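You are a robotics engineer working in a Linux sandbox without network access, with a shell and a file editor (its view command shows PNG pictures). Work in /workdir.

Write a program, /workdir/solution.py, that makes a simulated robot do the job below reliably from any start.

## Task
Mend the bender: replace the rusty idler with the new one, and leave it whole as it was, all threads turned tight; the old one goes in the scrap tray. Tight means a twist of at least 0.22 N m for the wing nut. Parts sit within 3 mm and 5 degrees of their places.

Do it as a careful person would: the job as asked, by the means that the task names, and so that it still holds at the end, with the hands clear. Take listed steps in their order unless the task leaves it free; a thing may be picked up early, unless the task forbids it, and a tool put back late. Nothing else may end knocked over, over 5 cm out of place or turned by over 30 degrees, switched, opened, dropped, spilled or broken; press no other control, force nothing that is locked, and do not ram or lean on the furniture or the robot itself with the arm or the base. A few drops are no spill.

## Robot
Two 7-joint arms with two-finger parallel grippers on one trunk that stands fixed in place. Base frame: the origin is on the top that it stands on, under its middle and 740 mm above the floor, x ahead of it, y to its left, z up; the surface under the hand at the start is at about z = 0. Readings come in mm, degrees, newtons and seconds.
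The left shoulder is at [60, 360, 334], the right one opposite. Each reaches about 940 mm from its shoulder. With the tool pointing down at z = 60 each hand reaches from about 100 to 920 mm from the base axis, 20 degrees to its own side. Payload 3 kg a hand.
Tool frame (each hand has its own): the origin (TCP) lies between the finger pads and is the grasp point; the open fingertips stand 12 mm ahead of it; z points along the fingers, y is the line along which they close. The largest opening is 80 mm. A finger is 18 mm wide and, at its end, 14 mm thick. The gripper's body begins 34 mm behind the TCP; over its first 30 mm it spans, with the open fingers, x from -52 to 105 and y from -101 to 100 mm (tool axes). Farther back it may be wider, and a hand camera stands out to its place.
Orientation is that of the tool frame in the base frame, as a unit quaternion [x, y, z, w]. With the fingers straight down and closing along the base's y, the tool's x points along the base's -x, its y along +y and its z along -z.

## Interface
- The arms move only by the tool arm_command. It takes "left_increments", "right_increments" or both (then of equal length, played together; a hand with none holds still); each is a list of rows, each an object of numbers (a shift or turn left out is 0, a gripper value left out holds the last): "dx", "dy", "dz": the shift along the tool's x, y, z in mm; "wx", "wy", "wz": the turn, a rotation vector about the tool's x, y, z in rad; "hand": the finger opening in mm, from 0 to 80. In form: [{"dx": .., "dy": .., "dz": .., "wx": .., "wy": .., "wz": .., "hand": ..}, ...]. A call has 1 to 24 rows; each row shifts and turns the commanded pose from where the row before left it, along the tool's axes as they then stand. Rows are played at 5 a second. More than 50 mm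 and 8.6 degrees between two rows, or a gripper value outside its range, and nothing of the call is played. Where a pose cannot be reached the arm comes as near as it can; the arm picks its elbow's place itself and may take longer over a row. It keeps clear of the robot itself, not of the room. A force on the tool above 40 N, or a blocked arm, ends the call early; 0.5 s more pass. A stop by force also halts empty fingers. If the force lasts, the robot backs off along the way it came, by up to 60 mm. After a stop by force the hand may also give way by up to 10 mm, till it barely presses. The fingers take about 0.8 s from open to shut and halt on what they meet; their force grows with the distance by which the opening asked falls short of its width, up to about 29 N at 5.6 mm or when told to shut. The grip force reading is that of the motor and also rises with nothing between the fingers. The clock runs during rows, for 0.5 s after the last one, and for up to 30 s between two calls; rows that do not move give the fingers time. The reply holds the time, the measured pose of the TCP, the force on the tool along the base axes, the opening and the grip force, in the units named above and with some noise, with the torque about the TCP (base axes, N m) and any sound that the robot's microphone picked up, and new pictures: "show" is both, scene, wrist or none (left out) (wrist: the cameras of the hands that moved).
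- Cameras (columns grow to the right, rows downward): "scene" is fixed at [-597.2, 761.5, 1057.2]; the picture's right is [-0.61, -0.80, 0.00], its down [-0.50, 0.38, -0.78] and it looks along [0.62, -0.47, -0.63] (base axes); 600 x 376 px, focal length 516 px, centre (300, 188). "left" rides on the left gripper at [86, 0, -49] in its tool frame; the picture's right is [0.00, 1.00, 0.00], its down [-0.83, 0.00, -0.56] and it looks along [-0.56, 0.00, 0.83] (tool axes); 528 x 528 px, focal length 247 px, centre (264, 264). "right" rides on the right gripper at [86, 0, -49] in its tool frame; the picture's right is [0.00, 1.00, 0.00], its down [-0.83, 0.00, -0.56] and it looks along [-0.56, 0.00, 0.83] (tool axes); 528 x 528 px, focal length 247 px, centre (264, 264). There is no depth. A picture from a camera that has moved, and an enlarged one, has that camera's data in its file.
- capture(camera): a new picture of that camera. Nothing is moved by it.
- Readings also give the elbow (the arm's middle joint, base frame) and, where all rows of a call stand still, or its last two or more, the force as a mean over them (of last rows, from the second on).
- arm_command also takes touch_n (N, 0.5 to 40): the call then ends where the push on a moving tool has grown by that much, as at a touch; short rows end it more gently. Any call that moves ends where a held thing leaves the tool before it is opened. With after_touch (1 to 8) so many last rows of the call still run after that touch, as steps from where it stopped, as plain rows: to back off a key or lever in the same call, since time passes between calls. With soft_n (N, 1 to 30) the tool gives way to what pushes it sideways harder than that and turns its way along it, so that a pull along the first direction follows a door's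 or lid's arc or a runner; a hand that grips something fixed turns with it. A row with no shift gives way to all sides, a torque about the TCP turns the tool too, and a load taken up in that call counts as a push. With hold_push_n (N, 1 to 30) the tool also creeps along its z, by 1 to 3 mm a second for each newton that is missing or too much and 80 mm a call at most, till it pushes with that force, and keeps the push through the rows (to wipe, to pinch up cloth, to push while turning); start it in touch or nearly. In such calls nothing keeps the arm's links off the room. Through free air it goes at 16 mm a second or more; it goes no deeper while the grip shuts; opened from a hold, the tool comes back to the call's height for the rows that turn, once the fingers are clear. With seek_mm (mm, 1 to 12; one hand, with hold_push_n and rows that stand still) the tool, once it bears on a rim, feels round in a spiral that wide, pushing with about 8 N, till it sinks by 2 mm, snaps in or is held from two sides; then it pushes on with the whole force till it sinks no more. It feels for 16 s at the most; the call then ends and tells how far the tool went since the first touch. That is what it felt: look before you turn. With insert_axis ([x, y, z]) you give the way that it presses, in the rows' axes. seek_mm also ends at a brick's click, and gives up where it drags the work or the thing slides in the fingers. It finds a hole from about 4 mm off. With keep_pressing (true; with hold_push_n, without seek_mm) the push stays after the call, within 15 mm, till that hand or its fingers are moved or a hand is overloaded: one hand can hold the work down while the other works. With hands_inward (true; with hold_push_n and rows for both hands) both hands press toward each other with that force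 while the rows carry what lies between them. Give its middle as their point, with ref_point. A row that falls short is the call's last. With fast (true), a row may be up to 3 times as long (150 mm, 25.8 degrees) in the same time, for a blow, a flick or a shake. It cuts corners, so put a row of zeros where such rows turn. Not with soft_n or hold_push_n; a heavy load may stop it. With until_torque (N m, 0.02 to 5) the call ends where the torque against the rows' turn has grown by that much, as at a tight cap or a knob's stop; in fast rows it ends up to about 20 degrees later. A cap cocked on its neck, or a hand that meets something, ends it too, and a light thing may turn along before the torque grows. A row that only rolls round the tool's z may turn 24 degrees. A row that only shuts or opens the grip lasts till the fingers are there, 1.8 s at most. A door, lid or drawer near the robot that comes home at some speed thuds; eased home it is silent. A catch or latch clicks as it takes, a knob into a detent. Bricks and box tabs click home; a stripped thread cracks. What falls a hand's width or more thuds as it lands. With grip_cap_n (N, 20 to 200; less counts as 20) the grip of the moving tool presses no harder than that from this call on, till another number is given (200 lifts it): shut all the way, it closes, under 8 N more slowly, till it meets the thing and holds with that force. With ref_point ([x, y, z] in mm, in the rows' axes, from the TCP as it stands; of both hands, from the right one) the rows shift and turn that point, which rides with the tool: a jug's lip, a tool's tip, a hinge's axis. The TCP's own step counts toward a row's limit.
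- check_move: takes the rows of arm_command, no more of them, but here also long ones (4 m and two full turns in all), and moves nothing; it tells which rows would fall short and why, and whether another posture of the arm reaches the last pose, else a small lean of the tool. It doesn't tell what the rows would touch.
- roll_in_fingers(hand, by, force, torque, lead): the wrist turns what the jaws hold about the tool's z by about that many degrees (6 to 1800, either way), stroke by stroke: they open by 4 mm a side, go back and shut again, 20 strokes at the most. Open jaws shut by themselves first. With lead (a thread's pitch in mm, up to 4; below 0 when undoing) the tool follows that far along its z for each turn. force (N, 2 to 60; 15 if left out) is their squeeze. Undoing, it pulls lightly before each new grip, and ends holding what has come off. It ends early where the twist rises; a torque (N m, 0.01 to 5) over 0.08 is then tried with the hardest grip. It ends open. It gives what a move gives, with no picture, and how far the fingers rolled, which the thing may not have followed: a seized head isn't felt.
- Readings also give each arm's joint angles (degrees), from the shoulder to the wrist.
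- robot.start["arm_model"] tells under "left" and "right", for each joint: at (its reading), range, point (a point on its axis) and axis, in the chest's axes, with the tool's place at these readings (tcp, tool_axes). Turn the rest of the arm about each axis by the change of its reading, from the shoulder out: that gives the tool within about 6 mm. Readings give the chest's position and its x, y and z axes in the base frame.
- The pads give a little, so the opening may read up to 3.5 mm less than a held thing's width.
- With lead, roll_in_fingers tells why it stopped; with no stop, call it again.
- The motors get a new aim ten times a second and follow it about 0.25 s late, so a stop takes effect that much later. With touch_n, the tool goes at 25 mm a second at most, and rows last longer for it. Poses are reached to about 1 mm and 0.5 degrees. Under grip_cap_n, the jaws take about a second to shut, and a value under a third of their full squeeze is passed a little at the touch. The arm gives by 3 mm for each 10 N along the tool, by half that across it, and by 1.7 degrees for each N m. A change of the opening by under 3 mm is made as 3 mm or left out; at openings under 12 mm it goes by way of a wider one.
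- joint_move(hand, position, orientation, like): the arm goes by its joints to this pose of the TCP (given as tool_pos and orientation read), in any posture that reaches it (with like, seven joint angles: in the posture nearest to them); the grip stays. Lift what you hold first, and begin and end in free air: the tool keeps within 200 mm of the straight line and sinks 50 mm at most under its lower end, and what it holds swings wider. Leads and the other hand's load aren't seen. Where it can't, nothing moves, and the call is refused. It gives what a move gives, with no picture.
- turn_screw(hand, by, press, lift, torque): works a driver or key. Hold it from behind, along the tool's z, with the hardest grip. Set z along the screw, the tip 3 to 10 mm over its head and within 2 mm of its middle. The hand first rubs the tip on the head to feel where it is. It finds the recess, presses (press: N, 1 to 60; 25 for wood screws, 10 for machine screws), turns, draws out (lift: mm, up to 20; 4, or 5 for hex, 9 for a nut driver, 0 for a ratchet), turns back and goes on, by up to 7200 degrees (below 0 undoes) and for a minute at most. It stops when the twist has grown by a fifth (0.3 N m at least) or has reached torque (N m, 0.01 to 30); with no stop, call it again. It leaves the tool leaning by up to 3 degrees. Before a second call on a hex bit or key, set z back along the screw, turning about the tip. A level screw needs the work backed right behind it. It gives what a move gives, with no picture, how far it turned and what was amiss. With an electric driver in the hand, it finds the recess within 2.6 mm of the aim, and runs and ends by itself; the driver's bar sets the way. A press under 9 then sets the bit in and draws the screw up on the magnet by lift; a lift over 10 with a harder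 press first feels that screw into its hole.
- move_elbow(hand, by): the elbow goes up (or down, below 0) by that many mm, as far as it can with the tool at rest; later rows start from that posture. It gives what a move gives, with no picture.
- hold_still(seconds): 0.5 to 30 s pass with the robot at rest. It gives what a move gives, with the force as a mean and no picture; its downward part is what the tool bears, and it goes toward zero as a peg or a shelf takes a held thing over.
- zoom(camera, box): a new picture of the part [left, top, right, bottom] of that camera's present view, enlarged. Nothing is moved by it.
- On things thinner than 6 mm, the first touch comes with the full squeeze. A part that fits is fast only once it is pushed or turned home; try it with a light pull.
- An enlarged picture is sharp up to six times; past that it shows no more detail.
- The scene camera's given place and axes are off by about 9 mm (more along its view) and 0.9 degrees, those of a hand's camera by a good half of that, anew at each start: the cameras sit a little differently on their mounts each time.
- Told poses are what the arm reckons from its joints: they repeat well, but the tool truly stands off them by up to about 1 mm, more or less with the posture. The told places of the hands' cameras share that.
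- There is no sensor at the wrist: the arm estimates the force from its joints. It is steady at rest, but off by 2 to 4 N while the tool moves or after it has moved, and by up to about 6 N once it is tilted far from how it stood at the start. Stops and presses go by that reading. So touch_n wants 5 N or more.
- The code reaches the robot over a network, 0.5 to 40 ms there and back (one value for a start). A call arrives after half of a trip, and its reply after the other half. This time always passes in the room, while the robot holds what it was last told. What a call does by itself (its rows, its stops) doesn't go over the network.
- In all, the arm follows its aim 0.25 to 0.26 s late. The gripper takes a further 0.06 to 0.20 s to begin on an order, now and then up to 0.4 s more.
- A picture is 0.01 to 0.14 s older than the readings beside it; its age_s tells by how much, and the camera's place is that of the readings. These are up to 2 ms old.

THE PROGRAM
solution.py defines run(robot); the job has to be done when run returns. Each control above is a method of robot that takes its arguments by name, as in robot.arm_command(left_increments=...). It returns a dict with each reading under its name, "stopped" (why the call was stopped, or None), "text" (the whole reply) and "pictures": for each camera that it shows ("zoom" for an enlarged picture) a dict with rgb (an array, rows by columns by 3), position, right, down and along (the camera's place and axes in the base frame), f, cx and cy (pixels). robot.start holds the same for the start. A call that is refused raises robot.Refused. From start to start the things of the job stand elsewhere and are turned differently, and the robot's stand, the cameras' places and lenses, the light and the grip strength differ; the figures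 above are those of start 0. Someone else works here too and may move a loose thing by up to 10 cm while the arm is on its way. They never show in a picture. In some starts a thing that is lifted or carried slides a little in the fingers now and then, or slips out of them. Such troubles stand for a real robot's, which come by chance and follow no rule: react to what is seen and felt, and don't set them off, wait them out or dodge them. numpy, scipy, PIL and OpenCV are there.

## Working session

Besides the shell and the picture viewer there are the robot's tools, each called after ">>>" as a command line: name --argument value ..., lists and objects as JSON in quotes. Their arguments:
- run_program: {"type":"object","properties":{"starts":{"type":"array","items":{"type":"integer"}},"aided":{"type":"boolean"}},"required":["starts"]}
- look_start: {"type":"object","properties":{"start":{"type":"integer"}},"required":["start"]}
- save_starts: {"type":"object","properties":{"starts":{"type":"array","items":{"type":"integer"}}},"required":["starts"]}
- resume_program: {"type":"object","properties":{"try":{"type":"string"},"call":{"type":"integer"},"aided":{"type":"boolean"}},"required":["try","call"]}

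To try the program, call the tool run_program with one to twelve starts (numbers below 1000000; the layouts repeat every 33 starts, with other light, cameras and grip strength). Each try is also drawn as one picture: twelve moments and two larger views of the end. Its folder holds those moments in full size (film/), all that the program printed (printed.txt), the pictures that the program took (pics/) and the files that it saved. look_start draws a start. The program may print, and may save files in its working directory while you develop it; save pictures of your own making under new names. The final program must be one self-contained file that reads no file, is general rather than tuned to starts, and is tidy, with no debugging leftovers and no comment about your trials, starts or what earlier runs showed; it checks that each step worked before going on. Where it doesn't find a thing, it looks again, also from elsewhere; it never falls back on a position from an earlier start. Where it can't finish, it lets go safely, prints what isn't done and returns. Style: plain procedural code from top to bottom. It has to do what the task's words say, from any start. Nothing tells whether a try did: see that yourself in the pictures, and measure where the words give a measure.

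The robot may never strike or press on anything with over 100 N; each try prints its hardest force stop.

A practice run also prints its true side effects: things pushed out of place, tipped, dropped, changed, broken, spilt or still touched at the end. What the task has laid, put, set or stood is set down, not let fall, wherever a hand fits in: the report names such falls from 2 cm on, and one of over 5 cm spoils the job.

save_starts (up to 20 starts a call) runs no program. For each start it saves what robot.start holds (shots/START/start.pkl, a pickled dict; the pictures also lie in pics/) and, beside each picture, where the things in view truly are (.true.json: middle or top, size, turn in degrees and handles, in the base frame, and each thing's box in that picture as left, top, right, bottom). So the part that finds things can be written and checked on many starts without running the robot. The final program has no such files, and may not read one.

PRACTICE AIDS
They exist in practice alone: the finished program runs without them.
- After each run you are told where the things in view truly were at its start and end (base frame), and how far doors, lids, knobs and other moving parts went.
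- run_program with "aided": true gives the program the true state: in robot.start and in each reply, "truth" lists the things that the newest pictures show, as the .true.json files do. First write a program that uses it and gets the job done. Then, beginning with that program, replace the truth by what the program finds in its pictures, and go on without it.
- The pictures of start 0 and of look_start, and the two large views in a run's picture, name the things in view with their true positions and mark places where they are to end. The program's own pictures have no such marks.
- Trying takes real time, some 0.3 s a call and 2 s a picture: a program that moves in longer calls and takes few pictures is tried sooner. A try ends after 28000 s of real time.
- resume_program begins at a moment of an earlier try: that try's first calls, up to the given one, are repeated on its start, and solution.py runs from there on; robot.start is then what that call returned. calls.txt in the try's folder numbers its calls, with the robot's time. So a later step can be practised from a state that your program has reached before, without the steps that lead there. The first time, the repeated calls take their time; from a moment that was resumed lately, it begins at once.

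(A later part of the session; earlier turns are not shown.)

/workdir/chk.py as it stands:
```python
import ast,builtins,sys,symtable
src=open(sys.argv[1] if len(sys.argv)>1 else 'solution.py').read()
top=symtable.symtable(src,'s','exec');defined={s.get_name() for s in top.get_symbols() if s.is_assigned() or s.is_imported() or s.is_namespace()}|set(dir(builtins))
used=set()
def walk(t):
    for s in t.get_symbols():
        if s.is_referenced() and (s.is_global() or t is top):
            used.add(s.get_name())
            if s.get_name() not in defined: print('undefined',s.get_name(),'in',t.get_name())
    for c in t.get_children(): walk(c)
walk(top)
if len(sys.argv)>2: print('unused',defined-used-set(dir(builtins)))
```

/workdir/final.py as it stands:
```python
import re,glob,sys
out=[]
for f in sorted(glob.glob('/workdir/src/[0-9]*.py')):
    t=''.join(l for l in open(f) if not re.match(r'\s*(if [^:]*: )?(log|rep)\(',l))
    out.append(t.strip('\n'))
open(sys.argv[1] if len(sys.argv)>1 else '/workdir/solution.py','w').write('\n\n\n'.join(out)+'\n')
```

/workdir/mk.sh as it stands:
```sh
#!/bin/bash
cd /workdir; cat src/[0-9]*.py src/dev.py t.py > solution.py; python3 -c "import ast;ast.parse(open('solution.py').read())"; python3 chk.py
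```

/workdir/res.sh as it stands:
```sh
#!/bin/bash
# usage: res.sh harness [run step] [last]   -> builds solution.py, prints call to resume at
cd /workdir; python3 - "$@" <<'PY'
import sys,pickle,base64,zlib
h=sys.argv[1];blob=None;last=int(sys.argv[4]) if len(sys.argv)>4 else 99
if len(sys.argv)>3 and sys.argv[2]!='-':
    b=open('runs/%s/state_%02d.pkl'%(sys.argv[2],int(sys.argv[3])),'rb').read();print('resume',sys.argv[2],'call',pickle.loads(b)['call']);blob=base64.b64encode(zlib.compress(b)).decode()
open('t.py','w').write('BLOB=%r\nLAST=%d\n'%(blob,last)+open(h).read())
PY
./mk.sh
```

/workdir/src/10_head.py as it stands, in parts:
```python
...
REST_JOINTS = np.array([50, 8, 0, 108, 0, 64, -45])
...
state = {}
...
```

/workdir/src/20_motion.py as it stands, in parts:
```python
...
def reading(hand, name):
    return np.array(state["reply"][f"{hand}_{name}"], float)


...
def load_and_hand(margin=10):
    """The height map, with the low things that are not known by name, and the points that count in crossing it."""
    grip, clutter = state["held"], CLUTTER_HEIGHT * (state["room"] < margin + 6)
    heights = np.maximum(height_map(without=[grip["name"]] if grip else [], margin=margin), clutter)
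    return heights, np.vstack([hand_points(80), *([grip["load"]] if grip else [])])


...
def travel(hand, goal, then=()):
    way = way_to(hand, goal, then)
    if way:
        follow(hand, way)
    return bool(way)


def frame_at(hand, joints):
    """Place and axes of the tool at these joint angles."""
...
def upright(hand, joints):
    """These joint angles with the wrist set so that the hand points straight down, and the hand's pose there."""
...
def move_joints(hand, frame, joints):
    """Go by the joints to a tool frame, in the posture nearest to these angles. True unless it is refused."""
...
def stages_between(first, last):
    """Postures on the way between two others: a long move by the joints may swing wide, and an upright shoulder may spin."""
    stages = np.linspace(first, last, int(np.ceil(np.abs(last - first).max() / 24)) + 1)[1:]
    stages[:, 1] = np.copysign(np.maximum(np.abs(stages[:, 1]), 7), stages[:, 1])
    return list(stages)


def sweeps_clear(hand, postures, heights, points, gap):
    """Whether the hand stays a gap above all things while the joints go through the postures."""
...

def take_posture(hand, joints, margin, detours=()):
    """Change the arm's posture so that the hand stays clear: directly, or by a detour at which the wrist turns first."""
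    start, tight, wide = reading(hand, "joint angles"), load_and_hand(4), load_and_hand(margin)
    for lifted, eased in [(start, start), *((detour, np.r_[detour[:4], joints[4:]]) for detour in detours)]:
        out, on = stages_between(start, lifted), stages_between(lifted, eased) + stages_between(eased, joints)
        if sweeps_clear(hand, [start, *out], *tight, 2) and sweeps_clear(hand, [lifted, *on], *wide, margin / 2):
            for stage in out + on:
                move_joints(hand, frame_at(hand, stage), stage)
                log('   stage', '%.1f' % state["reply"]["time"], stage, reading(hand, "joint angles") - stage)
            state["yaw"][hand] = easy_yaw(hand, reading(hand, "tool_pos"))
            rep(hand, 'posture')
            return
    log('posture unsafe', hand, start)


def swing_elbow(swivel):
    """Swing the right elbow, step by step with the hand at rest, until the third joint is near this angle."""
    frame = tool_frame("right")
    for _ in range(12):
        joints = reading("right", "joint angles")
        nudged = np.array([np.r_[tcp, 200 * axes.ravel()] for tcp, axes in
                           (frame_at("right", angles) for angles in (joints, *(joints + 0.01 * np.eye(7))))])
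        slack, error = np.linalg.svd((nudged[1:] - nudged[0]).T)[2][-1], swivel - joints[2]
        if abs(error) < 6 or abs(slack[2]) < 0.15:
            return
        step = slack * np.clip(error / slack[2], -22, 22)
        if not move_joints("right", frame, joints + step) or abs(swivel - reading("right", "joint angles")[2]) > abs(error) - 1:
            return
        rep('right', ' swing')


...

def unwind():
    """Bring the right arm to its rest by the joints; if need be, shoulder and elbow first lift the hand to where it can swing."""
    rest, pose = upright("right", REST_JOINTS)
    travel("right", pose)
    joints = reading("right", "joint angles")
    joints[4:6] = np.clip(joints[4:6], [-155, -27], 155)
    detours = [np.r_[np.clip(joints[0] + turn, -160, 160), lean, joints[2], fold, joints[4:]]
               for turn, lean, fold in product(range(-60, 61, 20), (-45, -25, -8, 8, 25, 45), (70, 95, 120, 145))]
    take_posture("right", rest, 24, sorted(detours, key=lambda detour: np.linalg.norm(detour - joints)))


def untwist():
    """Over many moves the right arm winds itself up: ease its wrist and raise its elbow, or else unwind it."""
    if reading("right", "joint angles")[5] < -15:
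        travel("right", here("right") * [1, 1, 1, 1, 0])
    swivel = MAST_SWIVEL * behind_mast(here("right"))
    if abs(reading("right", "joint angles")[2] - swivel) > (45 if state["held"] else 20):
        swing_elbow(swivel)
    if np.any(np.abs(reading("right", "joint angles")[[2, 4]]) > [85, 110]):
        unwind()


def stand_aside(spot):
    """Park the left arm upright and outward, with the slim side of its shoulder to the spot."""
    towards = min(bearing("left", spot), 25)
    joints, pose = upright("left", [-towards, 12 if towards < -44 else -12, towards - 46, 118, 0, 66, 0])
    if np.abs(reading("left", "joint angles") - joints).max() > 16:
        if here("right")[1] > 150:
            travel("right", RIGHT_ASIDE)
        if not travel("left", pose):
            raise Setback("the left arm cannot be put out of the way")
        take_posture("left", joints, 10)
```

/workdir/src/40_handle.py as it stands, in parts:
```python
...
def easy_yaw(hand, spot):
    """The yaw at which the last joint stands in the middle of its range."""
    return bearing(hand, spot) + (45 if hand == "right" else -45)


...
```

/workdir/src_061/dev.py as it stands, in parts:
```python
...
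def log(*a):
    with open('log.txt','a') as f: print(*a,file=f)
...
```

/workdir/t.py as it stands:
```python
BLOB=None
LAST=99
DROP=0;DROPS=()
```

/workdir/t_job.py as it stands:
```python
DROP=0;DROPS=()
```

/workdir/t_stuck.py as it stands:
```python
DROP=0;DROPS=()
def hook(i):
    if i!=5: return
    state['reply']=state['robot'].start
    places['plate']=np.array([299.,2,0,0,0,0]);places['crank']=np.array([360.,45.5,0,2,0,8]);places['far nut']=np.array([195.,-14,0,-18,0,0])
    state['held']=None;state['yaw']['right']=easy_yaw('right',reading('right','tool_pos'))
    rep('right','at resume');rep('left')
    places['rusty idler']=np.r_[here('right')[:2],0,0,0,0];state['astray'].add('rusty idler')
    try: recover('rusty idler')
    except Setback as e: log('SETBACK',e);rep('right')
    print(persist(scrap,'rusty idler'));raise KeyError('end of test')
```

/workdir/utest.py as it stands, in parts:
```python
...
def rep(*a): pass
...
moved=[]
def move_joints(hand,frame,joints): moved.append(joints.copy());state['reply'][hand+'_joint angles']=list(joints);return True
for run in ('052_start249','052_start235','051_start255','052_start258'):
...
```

>>> resume_program --try "061_start292" --call 609 --aided true

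```text
start 292: the program ran to its end; ended at 995 s after 463 calls; force stops 0; side effects: none; picture: runs/065_start292/film.png
truly, at the start (base frame, mm): idler middle [106.0, 192.0, 31.0], turned -90.0 degrees; idler middle [10.0, 149.0, 15.0], turned -163.0 degrees; top plate middle [122.0, 150.0, 57.0], turned -90.0 degrees; crank middle [175.0, 150.0, 100.0], turned 0.0 degrees; wing nut middle [120.0, 242.0, 65.0], turned -90.0 degrees; wing nut middle [120.0, 58.0, 65.0], turned -90.0 degrees; shaft cap middle [137.0, 150.0, 102.0], turned -90.0 degrees; rusty idler middle [106.0, 108.0, 31.0], turned -90.0 degrees; scrap tray top [160.0, -170.0, 4.0], turned -90.0 degrees; rolled hoop middle [460.0, -310.0, 10.0], turned -90.0 degrees; rolled hoop middle [440.0, -150.0, 10.0], turned -90.0 degrees; leaflet middle [429.0, 397.0, 133.0], turned -86.0 degrees; scrap tray middle [160.0, -170.0, 15.0], turned -90.0 degrees
truly, at the end (base frame, mm): idler middle [106.0, 192.0, 31.0], turned -90.0 degrees; idler middle [106.0, 108.0, 31.0], turned -99.0 degrees; drive roller middle [136.0, 150.0, 59.0], turned -90.0 degrees; top plate middle [286.0, 0.0, 10.0], turned -90.0 degrees; crank middle [403.0, 61.0, 30.0], turned 1.0 degrees; wing nut middle [181.0, -15.0, 12.0], turned -44.0 degrees; wing nut middle [330.0, -150.0, 12.0], turned 78.0 degrees; shaft cap middle [360.0, -76.0, 10.0], turned -128.0 degrees; rusty idler middle [176.0, -150.0, 19.0], turned -155.0 degrees; scrap tray top [160.0, -170.0, 4.0], turned -90.0 degrees; leaflet middle [429.0, 397.0, 133.0], turned -86.0 degrees
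CRASH KeyError('end of test')
```

```bash
cd /workdir; sed -E 's/  +/ /g; s/\[ /[/g; s/F [-0-9. ]+Tz [-0-9.]+//' runs/065_start292/log.txt | grep -v " chk " | cut -c1-150 | head -70; grep -c " chk " runs/065_start292/log.txt
```

```text
at resume 802 [187.2 -142.2 112.1 31.2 19.8]  w 59.7 [68, -14, -13, 170, 7, 42, 18] 
 802 [455.6 718.4 354.9 51.4 0.2]  w 79.9 [59, 15, -106, 118, 15, 67, -2] 
== try 0
grip [10. 149. 15. 35.6 10. ]
 swing 825 [15.2 152.6 108.1 35.8 10. ]  w 79.7 [71, 19, 22, 130, 2, 38, 55] 
 swing 826 [15.5 152. 108.5 35.8 10. ]  w 79.7 [57, 22, 35, 130, -7, 38, 61] 
 swing 827 [15. 152.1 108.5 35.8 10. ]  w 79.7 [48, 25, 44, 130, -15, 39, 66] 
hover 827 [15. 152.1 108.5 35.8 10. ]  w 79.7 [48, 25, 44, 130, -15, 39, 66] 
DOWN 833 [10.3 148.5 14.6 35.6 9.9]  w 59.7 [44, 44, 44, 126, -42, 34, 84] 
UP 834 [14.9 151.8 109.2 35.5 9.8]  w 59.7 [33, 34, 59, 130, -31, 42, 78] 
 stage 851.2 [0.5 45. 96.3 95. -57.4 88.1 -9.3] [0.1 -0.4 -0.3 -0.2 0.5 0. -0.1]
 stage 852.4 [0.5 45. 96.3 95. -38.3 80.1 -21.2] [-0.4 -2.4 -1.3 0.2 2.6 -1.3 -1.6]
posture refused [0.5 45. 96.3 95. -19.1 72. -33.1] it found no way there; nothing moved
 stage 852.4 [0.5 45. 96.3 95. -19.1 72. -33.1] [-0.4 -2.4 -1.3 0.2 -16.6 6.8 10.3]
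posture refused [0.5 45. 96.3 95. -0. 64. -45. ] it found no way there; nothing moved
 stage 852.4 [0.5 45. 96.3 95. -0. 64. -45. ] [-0.4 -2.4 -1.3 0.2 -35.7 14.8 22.2]
 stage 854.1 [10.4 37.6 77. 97.6 -0. 64. -45. ] [0.3 -0.7 -0.6 -0.2 1. 0.4 -0.7]
 stage 855.4 [20.3 30.2 57.8 100.2 -0. 64. -45. ] [0. 0. -0.1 0. 0.4 0. -0.4]
 stage 856.7 [30.2 22.8 38.5 102.8 -0. 64. -45. ] [0.1 -0.1 -0.2 0.1 0.2 -0.1 0. ]
 stage 857.9 [40.1 15.4 19.3 105.4 -0. 64. -45. ] [-1.2 0. 1.1 0.1 -0.2 0. 0.1]
 stage 859.4 [50. 8. 0. 108. -0. 64. -45.] [-2.5 0. 2.6 0. -0.4 0. 0.1]
posture 859 [442.9 95.4 327.4 95.1 0. ]  w 79.7 [48, 8, 3, 108, 0, 64, -45] 
== try 1
grip [8. 147. 15. 134.9 10. ]
SETBACK the right hand did not get through: out of reach
 878 [32.9 148.1 142.7 134.7 8.9]  w 79.7 [37, 25, 58, 128, -35, 51, -15] 
== try 2
 swing 886 [248.5 -100.9 172.2 31.4 19.9]  w 79.7 [28, -14, 24, 156, 14, 57, 9] 
 swing 888 [248.3 -100.8 172.1 31.4 19.9]  w 79.7 [41, -13, 10, 156, 10, 56, 12] 
 swing 889 [248.2 -100.7 172.1 31.4 19.9]  w 79.7 [50, -13, 1, 156, 8, 56, 14] 
grip [11. 150. 15. 41.5 10. ]
 swing 898 [15.9 153.3 108.6 41.3 10.1]  w 79.7 [58, 22, 34, 130, -7, 39, 55] 
 swing 900 [16.5 154. 108.9 41.3 10.1]  w 79.7 [48, 25, 44, 129, -15, 40, 61] 
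hover 900 [16.5 154. 108.9 41.3 10.1]  w 79.7 [48, 25, 44, 129, -15, 40, 61] 
DOWN 906 [11. 150.1 14.9 41.3 10.1]  w 59.7 [69, 33, 22, 128, -10, 28, 57] 
UP 907 [15.7 154. 109.6 41.3 10.1]  w 59.7 [64, 20, 29, 130, -3, 39, 53] 
== try 3
grip [8. 151. 15. 35.8 10. ]
 swing 932 [13.5 154.4 108.3 35.9 9.9]  w 79.7 [57, 22, 36, 130, -7, 38, 61] 
 swing 933 [14.1 155.2 108.8 35.9 10. ]  w 79.7 [46, 26, 46, 130, -16, 39, 67] 
hover 933 [14.1 155.2 108.8 35.9 10. ]  w 79.7 [46, 26, 46, 130, -16, 39, 67] 
DOWN 939 [8.3 151. 14.6 35.7 10.2]  w 59.7 [45, 44, 44, 126, -41, 34, 83] 
UP 941 [13.4 155.1 109. 35.7 10.1]  w 59.7 [33, 34, 58, 128, -31, 43, 78] 
grip right [10. 149. 15. 32.6 0. ] [60, 15, 0, 0]
posture refused [27.8 35.4 65.2 131.4 -51.9 42.4 98.3] it found no way there; nothing moved
look new idler [10. 149. 0. 0. 0. 0.] [0.4 0.8 0. 0. 0. 0. ] 0.89
took new idler 956 [10.3 149.7 15.3 32.5 -0.1]  w 40.0 [25, 69, 67, 126, -85, 60, 112] 
 lifted 959 [10.7 149.2 30.4 32.5 -0.1]  w 40.0 [24, 68, 69, 126, -83, 60, 112] 
slide idler gap 0.0 974 [105.4 109. 31. 96.9 0.2]  w 40.0 [6, 69, 71, 134, -87, 62, 39] 
True
 swing 978 [106. 109.3 126.2 96.8 0.2]  w 59.9 [2, 48, 80, 138, -64, 54, 30] 
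 swing 979 [106.6 109.6 126.1 96.8 0.2]  w 59.9 [6, 33, 74, 139, -51, 43, 23] 
 swing 980 [106.4 109.2 126.3 96.6 0.2]  w 59.9 [14, 22, 67, 141, -37, 36, 14] 
 swing 981 [106.6 109.5 125.9 96.6 0.2]  w 59.9 [25, 15, 57, 142, -25, 32, 5] 
 swing 982 [105.9 109.3 126.1 96.6 0.2]  w 59.9 [38, 11, 44, 143, -16, 30, -1] 
 swing 984 [106.1 109.2 125.9 96.6 0.2]  w 59.9 [53, 9, 30, 143, -9, 30, -6] 
 swing 985 [106.2 109.4 126.1 96.6 0.2]  w 59.9 [65, 8, 19, 143, -5, 30, -8] 
 swing 986 [106.2 109.3 126.1 96.6 0.2]  w 59.9 [77, 8, 7, 143, -2, 29, -11] 
 swing 987 [106.1 109.3 125.9 96.6 0.2]  w 59.9 [81, 8, 3, 143, -1, 29, -12] 
Traceback (most recent call last):
 File "solution.py", line 1939, in run
 try: run0(robot)
 ~~~~^^^^^^^
 File "solution.py", line 1953, in run0
 if 'hook' in globals(): hook(i)
 ~~~~^^^
 File "solution.py", line 1978, in hook
 raise KeyError('end of test')
KeyError: 'end of test'

333
```

```bash
cd /workdir; grep -A1 -H "posture refused" runs/05[2-9]*/log.txt runs/060*/log.txt | grep " stage " | cut -c1-170 | head; grep -c " stage " runs/052*/log.txt | tr '\n' ' ' | sed 's/runs\/052_start//g; s/\/log.txt//g'
cat > /tmp/e.py <<'E'
s=open('src/20_motion.py').read()
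a=s.index('def take_posture');b=s.index('def swing_elbow')
s=s[:a]+'''def take_posture(hand, routes, margin):
    """Change the arm's posture by the first route of postures that keeps the hand clear; up to its start it may pass things closely."""
    tight, wide = load_and_hand(4), load_and_hand(margin)
    for route in routes:
        start = reading(hand, "joint angles")
        out, on = stages_between(start, route[0]), sum(map(stages_between, route, route[1:]), [])
        clear = sweeps_clear(hand, [start, *out], *tight, 2) and sweeps_clear(hand, [route[0], *on], *wide, margin / 2)
        if clear: log('   route', *route)
        if clear and all(move_joints(hand, frame_at(hand, stage), stage) for stage in out + on):
            break
    state["yaw"][hand] = easy_yaw(hand, reading(hand, "tool_pos"))
    rep(hand, 'posture')


'''+s[b:]
a=s.index('def unwind');b=s.index('def untwist')
s=s[:a]+'''def unwind():
    """Bring the right arm to its rest by the joints; if need be, shoulder and elbow first lift the hand to where it can swing."""
    rest, pose = upright("right", REST_JOINTS)
    travel("right", pose)
    joints = reading("right", "joint angles")
    lifts = [np.r_[np.clip(joints[0] + turn, -160, 160), lean, joints[2], fold, np.clip(joints[4:], [-155, -27, -200], [155, 155, 110])]
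             for turn, lean, fold in product(range(-60, 61, 20), (-45, -25, -8, 8, 25, 45), (70, 95, 120, 145))]
    routes = []
    for lifted in (joints, *sorted(lifts, key=lambda lift: np.linalg.norm(lift - joints))):
        shoulder = [lifted[0], np.copysign(rest[1], lifted[1]), min(rest[0] - lifted[0], 160)]
        routes += [[lifted, np.r_[shoulder, rest[3:]], rest], [lifted, np.r_[lifted[:4], rest[4:]], rest]]
    take_posture("right", routes, 24)


'''+s[b:]
s=s.replace('take_posture("left", joints, 10)','take_posture("left", [[reading("left", "joint angles"), joints]], 10)')
open('src/20_motion.py','w').write(s)
E
PYTHONPATH=. python3 /tmp/e.py; ./res.sh t_job.py - ; sed -i 's/^def move_joints(hand,frame,joints): moved.append(joints.copy());/def move_joints(hand,frame,joints): moved.append(joints.copy());/' utest.py; time python3 utest.py
```

```text
234:15 235:5 237:5 243:20 244:20 245:5 249:5 250:10 256:15 257:25 258:5 263:5 undefined hook in run0
  stuck [ 308. -381.   91. -139.   44.] [  59.  -49. -124.  162. -162.   -5. -130.]
  stuck [ 266. -338.  164. -111.   41.] [ 55. -49. -85. 164. 162. -27. -78.]
052_start249 48 50 1.0s [  53. -365.] [361. 707.  15.]
  stuck [ 326. -464.  138. -151.   51.] [  51.  -38. -132.  166. -113.  -21. -181.]
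052_start235 49 50 1.2s [ 121. -480.] [343. 616.  15.]
  stuck [187. 385. 107. 170. -21.] [-137.  -72. -123.   67.  -37.   64.  -80.]
051_start255 49 50 0.3s [ 149. -359.] [333. 643.  14.]
  stuck [ 259. -423.  163.   45.  -22.] [  -3.  -12.  -48.  165. -151.  -28.   58.]
  stuck [ 392. -354.  126. -149.   27.] [  66.  -36. -101.  166. -108.   10. -145.]
  stuck [ 147. -138.  105. -148.   51.] [  25.  -59.  140.  172.  138.    1. -182.]
  stuck [ 354. -299.  130. -135.   51.] [  67.  -58. -114.  164. -162.    3. -119.]
  stuck [ 159.   19.  240. -168.   -5.] [-134.   20. -152.  152.   18.   50. -132.]
  stuck [ 280. -367.  109. -147.   34.] [-134.   32.  102.  172.  162.   -1.  -50.]
052_start258 44 50 0.9s [  87. -428.] [314. 983.  16.]
[   9.  -12.   10.  148. -140.  -18.  108.] [ 392. -151.  243.]
[  19.  -25.   10.  145. -140.  -18.  108.] [373. -85. 343.]
[  19.  -23.   13.  140. -120.   -6.   86.] [423. -23. 404.]
[  19.  -20.   16.  134. -100.    5.   64.] [467.  11. 464.]
[ 19. -18.  19. 129. -80.  17.  42.] [500.  24. 506.]
[ 19. -15.  22. 124. -60.  29.  21.] [517.  26. 524.]
[ 19. -13.  25. 119. -40.  41.  -1.] [513.  32. 519.]
[ 19. -10.  28. 113. -20.  52. -23.] [481.  51. 501.]
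[ 19.  -8.  31. 108.  -0.  64. -45.] [423.  86. 487.]
[ 34.   7.  16. 108.  -0.  64. -45.] [444.  95. 347.]
[ 50.   8.   0. 108.  -0.  64. -45.] [443.  96. 334.]
real	0m48.196s
user	0m47.829s
sys	0m0.368s
```

```bash
cd /workdir; sed -i "s/    state\['reply'\]=state\['robot'\].start$/    state['reply']=state['robot'].start;state['wood']={};state['mount']['right']=np.zeros(6)/" t_stuck.py; ./res.sh t_stuck.py 052_start249 5
```

```text
resume 052_start249 call 546
```

>>> resume_program --try "061_start282" --call 668 --aided true

```text
start 282: the program ran to its end; ended at 1073 s after 150 calls; force stops 0; side effects: none; picture: runs/066_start282/film.png
truly, at the start (base frame, mm): idler middle [106.0, 192.0, 31.0], turned -90.0 degrees; idler middle [250.0, 215.0, 15.0], turned 37.0 degrees; top plate middle [122.0, 150.0, 57.0], turned -90.0 degrees; crank middle [175.0, 150.0, 100.0], turned 0.0 degrees; wing nut middle [120.0, 242.0, 65.0], turned -90.0 degrees; wing nut middle [120.0, 58.0, 65.0], turned -90.0 degrees; shaft cap middle [137.0, 150.0, 102.0], turned -90.0 degrees; scrap tray top [160.0, -170.0, 4.0], turned -90.0 degrees; leaflet middle [434.0, 380.0, 133.0], turned -99.0 degrees; rolled hoop middle [460.0, -310.0, 10.0], turned -90.0 degrees; rolled hoop middle [440.0, -150.0, 10.0], turned -90.0 degrees
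truly, at the end (base frame, mm): idler middle [106.0, 192.0, 31.0], turned -90.0 degrees; idler middle [250.0, 215.0, 15.0], turned 37.0 degrees; drive roller middle [136.0, 150.0, 59.0], turned -90.0 degrees; top plate middle [285.0, 2.0, 10.0], turned -90.0 degrees; crank middle [403.0, 47.0, 30.0], turned 2.0 degrees; wing nut middle [195.0, -14.0, 12.0], turned -18.0 degrees; wing nut middle [331.0, -150.0, 12.0], turned 83.0 degrees; shaft cap middle [360.0, -76.0, 10.0], turned -128.0 degrees; rusty idler middle [175.0, -147.0, 19.0], turned -112.0 degrees; scrap tray top [160.0, -170.0, 4.0], turned -90.0 degrees; scrap tray middle [160.0, -170.0, 15.0], turned -90.0 degrees; rolled hoop middle [440.0, -150.0, 10.0], turned -90.0 degrees; rolled hoop middle [460.0, -310.0, 10.0], turned -90.0 degrees; leaflet middle [434.0, 380.0, 133.0], turned -99.0 degrees
the fingers did not close on the rusty idler
True
CRASH KeyError('end of test')
```

```bash
cd /workdir; sed -E 's/  +/ /g; s/\[ /[/g; s/F [-0-9. ]+Tz [-0-9.]+//' runs/066_start282/log.txt | grep -v " chk " | cut -c1-190 | head -40; ./res.sh t_job.py - 0 1
```

```text
at resume 903 [379.9 -212.5 149.9 43.9 -20. ]  w 51.9 [-1, 0, 10, 150, -140, -18, 108] 
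 903 [455.9 718.2 355.7 51.7 0.2]  w 80.0 [59, 15, -106, 118, 16, 68, -2] 
 route [19.4 -25. 9.5 145. -140. -17.7 108. ] [19.4 -8. 30.6 108. -0. 64. -45. ] [50. 8. 0. 108. -0. 64. -45.]
posture 916 [442.6 96.2 327.4 94.8 -0.3]  w 51.9 [47, 8, 3, 108, 0, 64, -45] 
locate leaflet [436.3 383.9 0. -9. 0. 0. ] 0.69
 on seat None 0.00
 hint [426.7 -161.5 20.3] 0.38
 fit rusty idler up/free 0.72 sc 0.86
 close 3 [426.7 -161.5 20.3] [428.4 -160. 21. ] 0.86 slope 86
search rusty idler [379.9 -212.5 0. 0. 0. 0. ] 3 [440.7 -151.5 0. -146.1 -7.6 85.7] TRUE [([429, -160, 20], -53, 90)]
upend rusty idler [428.4 -160. 21. 34.5 -25. ] end [55 45 35] opening 56
took rusty idler 970 [428.5 -159.7 21.7 34.7 -24.7]  w 39.4 [66, 27, -28, 142, 141, 13, -131] 
 lifted 974 [427.9 -160.6 52.4 34.8 -25.1]  w 39.4 [66, 20, -28, 143, 137, 9, -129] 
SETBACK the rusty idler slipped out of the fingers
 976 [436.2 -21.6 39.5 67.4 -11. ]  w 0.0 [65, 27, -17, 136, 55, 13, -70] 
grip right [423.9 -30. 21. 168. 60.7] [60, 15, 0, 0]
SETBACK the fingers did not close on the rusty idler
 992 [424.2 -30. 20.4 168. 60.7]  w 0.0 [97, 41, -39, 134, -92, 35, -11] 
 swing 999 [368.8 -18. 82.7 167.9 60.8]  w 51.9 [88, 22, -23, 143, -89, 51, -20] 
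 swing 1000 [368.8 -18.2 82.5 167.9 60.8]  w 51.9 [72, 20, -7, 143, -92, 56, -20] 
 swing 1001 [368.7 -18. 82.6 167.9 60.8]  w 51.9 [66, 20, -1, 143, -93, 58, -20] 
 on seat None 0.00
 hint [449.8 -38.1 15. ] 0.45
 fit rusty idler up/free 1.00 sc 0.84
 close 3 [449.8 -38.1 15. ] [450.4 -39.2 15. ] 0.84 slope 0
search rusty idler [436.2 -21.6 0. -146.1 -7.6 85.7] 3 [450.4 -39.2 0. -18.9 0. 0. ] TRUE [([452, -38, 15], -18, 180)]
grip right [450.4 -39.2 15. 126.4 20. ] [60, 15, 0, 0]
look rusty idler [450.4 -39.2 0. -18.9 0. 0. ] [1.8 -2. 0. 0. 0. 0. ] 0.60
took rusty idler 1057 [452.5 -41.3 15.7 126.4 19.7]  w 39.8 [45, 30, -4, 130, -40, 28, -47] 
 lifted 1060 [452.5 -41.6 31.7 126.3 19.7]  w 39.8 [44, 27, -2, 130, -39, 30, -49] 
set rusty idler gap 0.8 1070 [172.6 -148.3 19.8 31.9 19.8]  w 39.8 [54, 10, 8, 169, 24, 21, 5] 
tray [7.4 6.9 0. 3.3 0. 0. ] 0.30
Traceback (most recent call last):
 File "solution.py", line 1941, in run
 try: run0(robot)
 ~~~~^^^^^^^
 File "solution.py", line 1955, in run0
 if 'hook' in globals(): hook(i)
 ~~~~^^^
 File "solution.py", line 1972, in hook
undefined hook in run0
```

>>> run_program --starts '[240,246,247]' --aided true

```text
start 240: the program ran to its end; ended at 148 s after 175 calls; force stops 0; side effects: none; picture: runs/067_start240/film.png
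truly, at the start (base frame, mm): top plate middle [122.0, 150.0, 57.0], turned -90.0 degrees; crank middle [175.0, 150.0, 100.0], turned 0.0 degrees; wing nut middle [120.0, 242.0, 65.0], turned -90.0 degrees; shaft cap middle [137.0, 150.0, 102.0], turned -90.0 degrees; scrap tray top [160.0, -170.0, 4.0], turned -90.0 degrees; rolled hoop middle [460.0, -310.0, 10.0], turned -90.0 degrees; rolled hoop middle [440.0, -150.0, 10.0], turned -90.0 degrees; leaflet middle [403.0, 225.0, 133.0], turned -77.0 degrees
truly, at the end (base frame, mm): idler middle [106.0, 192.0, 31.0], turned -90.0 degrees; idler middle [188.0, 414.0, 15.0], turned 78.0 degrees; drive roller middle [136.0, 150.0, 59.0], turned -90.0 degrees; top plate middle [122.0, 150.0, 57.0], turned -90.0 degrees; crank middle [176.0, 150.0, 100.0], turned 0.0 degrees; wing nut middle [120.0, 242.0, 65.0], turned -90.0 degrees; wing nut middle [120.0, 58.0, 65.0], turned -90.0 degrees; shaft cap middle [226.0, 45.0, 10.0], turned -86.0 degrees; rusty idler middle [106.0, 108.0, 31.0], turned -90.0 degrees; scrap tray top [160.0, -170.0, 4.0], turned -90.0 degrees; scrap tray middle [160.0, -170.0, 15.0], turned -90.0 degrees; leaflet middle [403.0, 225.0, 133.0], turned -77.0 degrees; rolled hoop middle [460.0, -310.0, 10.0], turned -90.0 degrees

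start 246: the program ran to its end; ended at 109 s after 123 calls; force stops 0; side effects: none; picture: runs/067_start246/film.png
truly, at the start (base frame, mm): idler middle [106.0, 192.0, 31.0], turned -90.0 degrees; idler middle [166.0, 401.0, 15.0], turned -87.0 degrees; top plate middle [122.0, 150.0, 57.0], turned -90.0 degrees; crank middle [175.0, 150.0, 100.0], turned 0.0 degrees; wing nut middle [120.0, 242.0, 65.0], turned -90.0 degrees; wing nut middle [120.0, 58.0, 65.0], turned -90.0 degrees; shaft cap middle [137.0, 150.0, 102.0], turned -90.0 degrees; rusty idler middle [106.0, 108.0, 31.0], turned -90.0 degrees; leaflet middle [408.0, 394.0, 133.0], turned -81.0 degrees; rolled hoop middle [460.0, -310.0, 10.0], turned -90.0 degrees; rolled hoop middle [440.0, -150.0, 10.0], turned -90.0 degrees; scrap tray middle [160.0, -170.0, 15.0], turned -90.0 degrees
truly, at the end (base frame, mm): idler middle [106.0, 192.0, 31.0], turned -90.0 degrees; idler middle [166.0, 401.0, 15.0], turned -87.0 degrees; drive roller middle [136.0, 150.0, 59.0], turned -90.0 degrees; top plate middle [122.0, 150.0, 57.0], turned -90.0 degrees; crank middle [176.0, 150.0, 100.0], turned 0.0 degrees; wing nut middle [120.0, 242.0, 65.0], turned -90.0 degrees; wing nut middle [120.0, 58.0, 65.0], turned -90.0 degrees; shaft cap middle [361.0, -76.0, 10.0], turned -128.0 degrees; rusty idler middle [106.0, 108.0, 31.0], turned -90.0 degrees; rolled hoop middle [440.0, -150.0, 10.0], turned -90.0 degrees; scrap tray middle [160.0, -170.0, 15.0], turned -90.0 degrees; leaflet middle [408.0, 394.0, 133.0], turned -81.0 degrees

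start 247: the program ran to its end; ended at 74 s after 102 calls; force stops 0; side effects: none; picture: runs/067_start247/film.png
truly, at the start (base frame, mm): idler middle [106.0, 192.0, 31.0], turned -90.0 degrees; top plate middle [122.0, 150.0, 57.0], turned -90.0 degrees; crank middle [175.0, 150.0, 100.0], turned 0.0 degrees; wing nut middle [120.0, 242.0, 65.0], turned -90.0 degrees; wing nut middle [120.0, 58.0, 65.0], turned -90.0 degrees; shaft cap middle [137.0, 150.0, 102.0], turned -90.0 degrees; rusty idler middle [106.0, 108.0, 31.0], turned -90.0 degrees; scrap tray top [160.0, -170.0, 4.0], turned -90.0 degrees; leaflet middle [385.0, 409.0, 133.0], turned -85.0 degrees; rolled hoop middle [460.0, -310.0, 10.0], turned -90.0 degrees; rolled hoop middle [440.0, -150.0, 10.0], turned -90.0 degrees; scrap tray middle [160.0, -170.0, 15.0], turned -90.0 degrees
truly, at the end (base frame, mm): idler middle [106.0, 192.0, 31.0], turned -90.0 degrees; idler middle [105.0, 511.0, 15.0], turned -58.0 degrees; drive roller middle [136.0, 150.0, 59.0], turned -91.0 degrees; top plate middle [122.0, 150.0, 57.0], turned -90.0 degrees; crank middle [176.0, 149.0, 100.0], turned -1.0 degrees; wing nut middle [120.0, 242.0, 65.0], turned -90.0 degrees; wing nut middle [120.0, 58.0, 65.0], turned -90.0 degrees; shaft cap middle [360.0, -75.0, 10.0], turned -127.0 degrees; rusty idler middle [106.0, 108.0, 31.0], turned -90.0 degrees; scrap tray top [160.0, -170.0, 4.0], turned -90.0 degrees; rolled hoop middle [440.0, -150.0, 10.0], turned -90.0 degrees; scrap tray middle [160.0, -170.0, 15.0], turned -90.0 degrees; rolled hoop middle [460.0, -310.0, 10.0], turned -90.0 degrees; leaflet middle [385.0, 409.0, 133.0], turned -85.0 degrees
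```

```bash
cd /workdir; grep -h -E "posture|route|SETBACK" runs/067*/log.txt | cut -c1-150 | head; python3 final.py; python3 chk.py solution.py x; wc -l solution.py; awk 'length>135' solution.py | wc -l; cp solution.py sol_068.py; rm -rf src_068; cp -r src src_068
```

```text
posture 5 [457.6 720.8 351.4  51.8   0.3] F -0.5 -1.1 0.2 Tz 0.01 w 80.0 [-39, -3, -3, 118, 0, 65, 10]  
posture refused [ 66.4   3.9  22.7 135.4 -24.6  41.2 -80.6] it found no way there; nothing moved
   route [-38.6  -3.8  -3.5 118.7  -0.3  64.6   9.3] [  62.8   12.  -108.8  118.    12.4   66.4    0. ]
posture 107 [456.5 718.1 355.2  51.2  -0.2] F -0.2 -0.6 -0.7 Tz -0.11 w 80.0 [64, 12, -110, 118, 12, 66, 0]  
   route [ -0.2  45.   92.7  95.  -51.5  83.2 -12.4] [ -0.2  45.   92.7  95.   -0.   64.  -45. ] [ 50.   8.   0. 108.  -0.  64. -45.]
posture 124 [442.5  95.6 327.8  95.3  -0.1] F 0.8 -0.3 0.6 Tz -0.18 w 80.0 [48, 8, 2, 108, 0, 64, -45]  
posture 6 [457.4 720.  350.8  51.3  -0. ] F 0.0 -0.4 0.0 Tz 0.01 w 80.0 [0, -4, -41, 118, -3, 65, 11]  
posture 77 [456.2 718.7 355.6  51.3  -0. ] F 0.5 0.4 -0.5 Tz -0.01 w 80.0 [0, -5, -41, 118, -4, 66, 12]  
posture 5 [457.1 719.4 350.3  51.4   0.3] F -0.7 0.9 2.0 Tz -0.07 w 79.9 [-36, -3, -6, 118, 0, 65, 10]  
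posture refused [ 50.4   3.8  38.5 136.  -26.5  41.  -79.7] it found no way there; nothing moved
unused {'run'}
1856 solution.py
2
```

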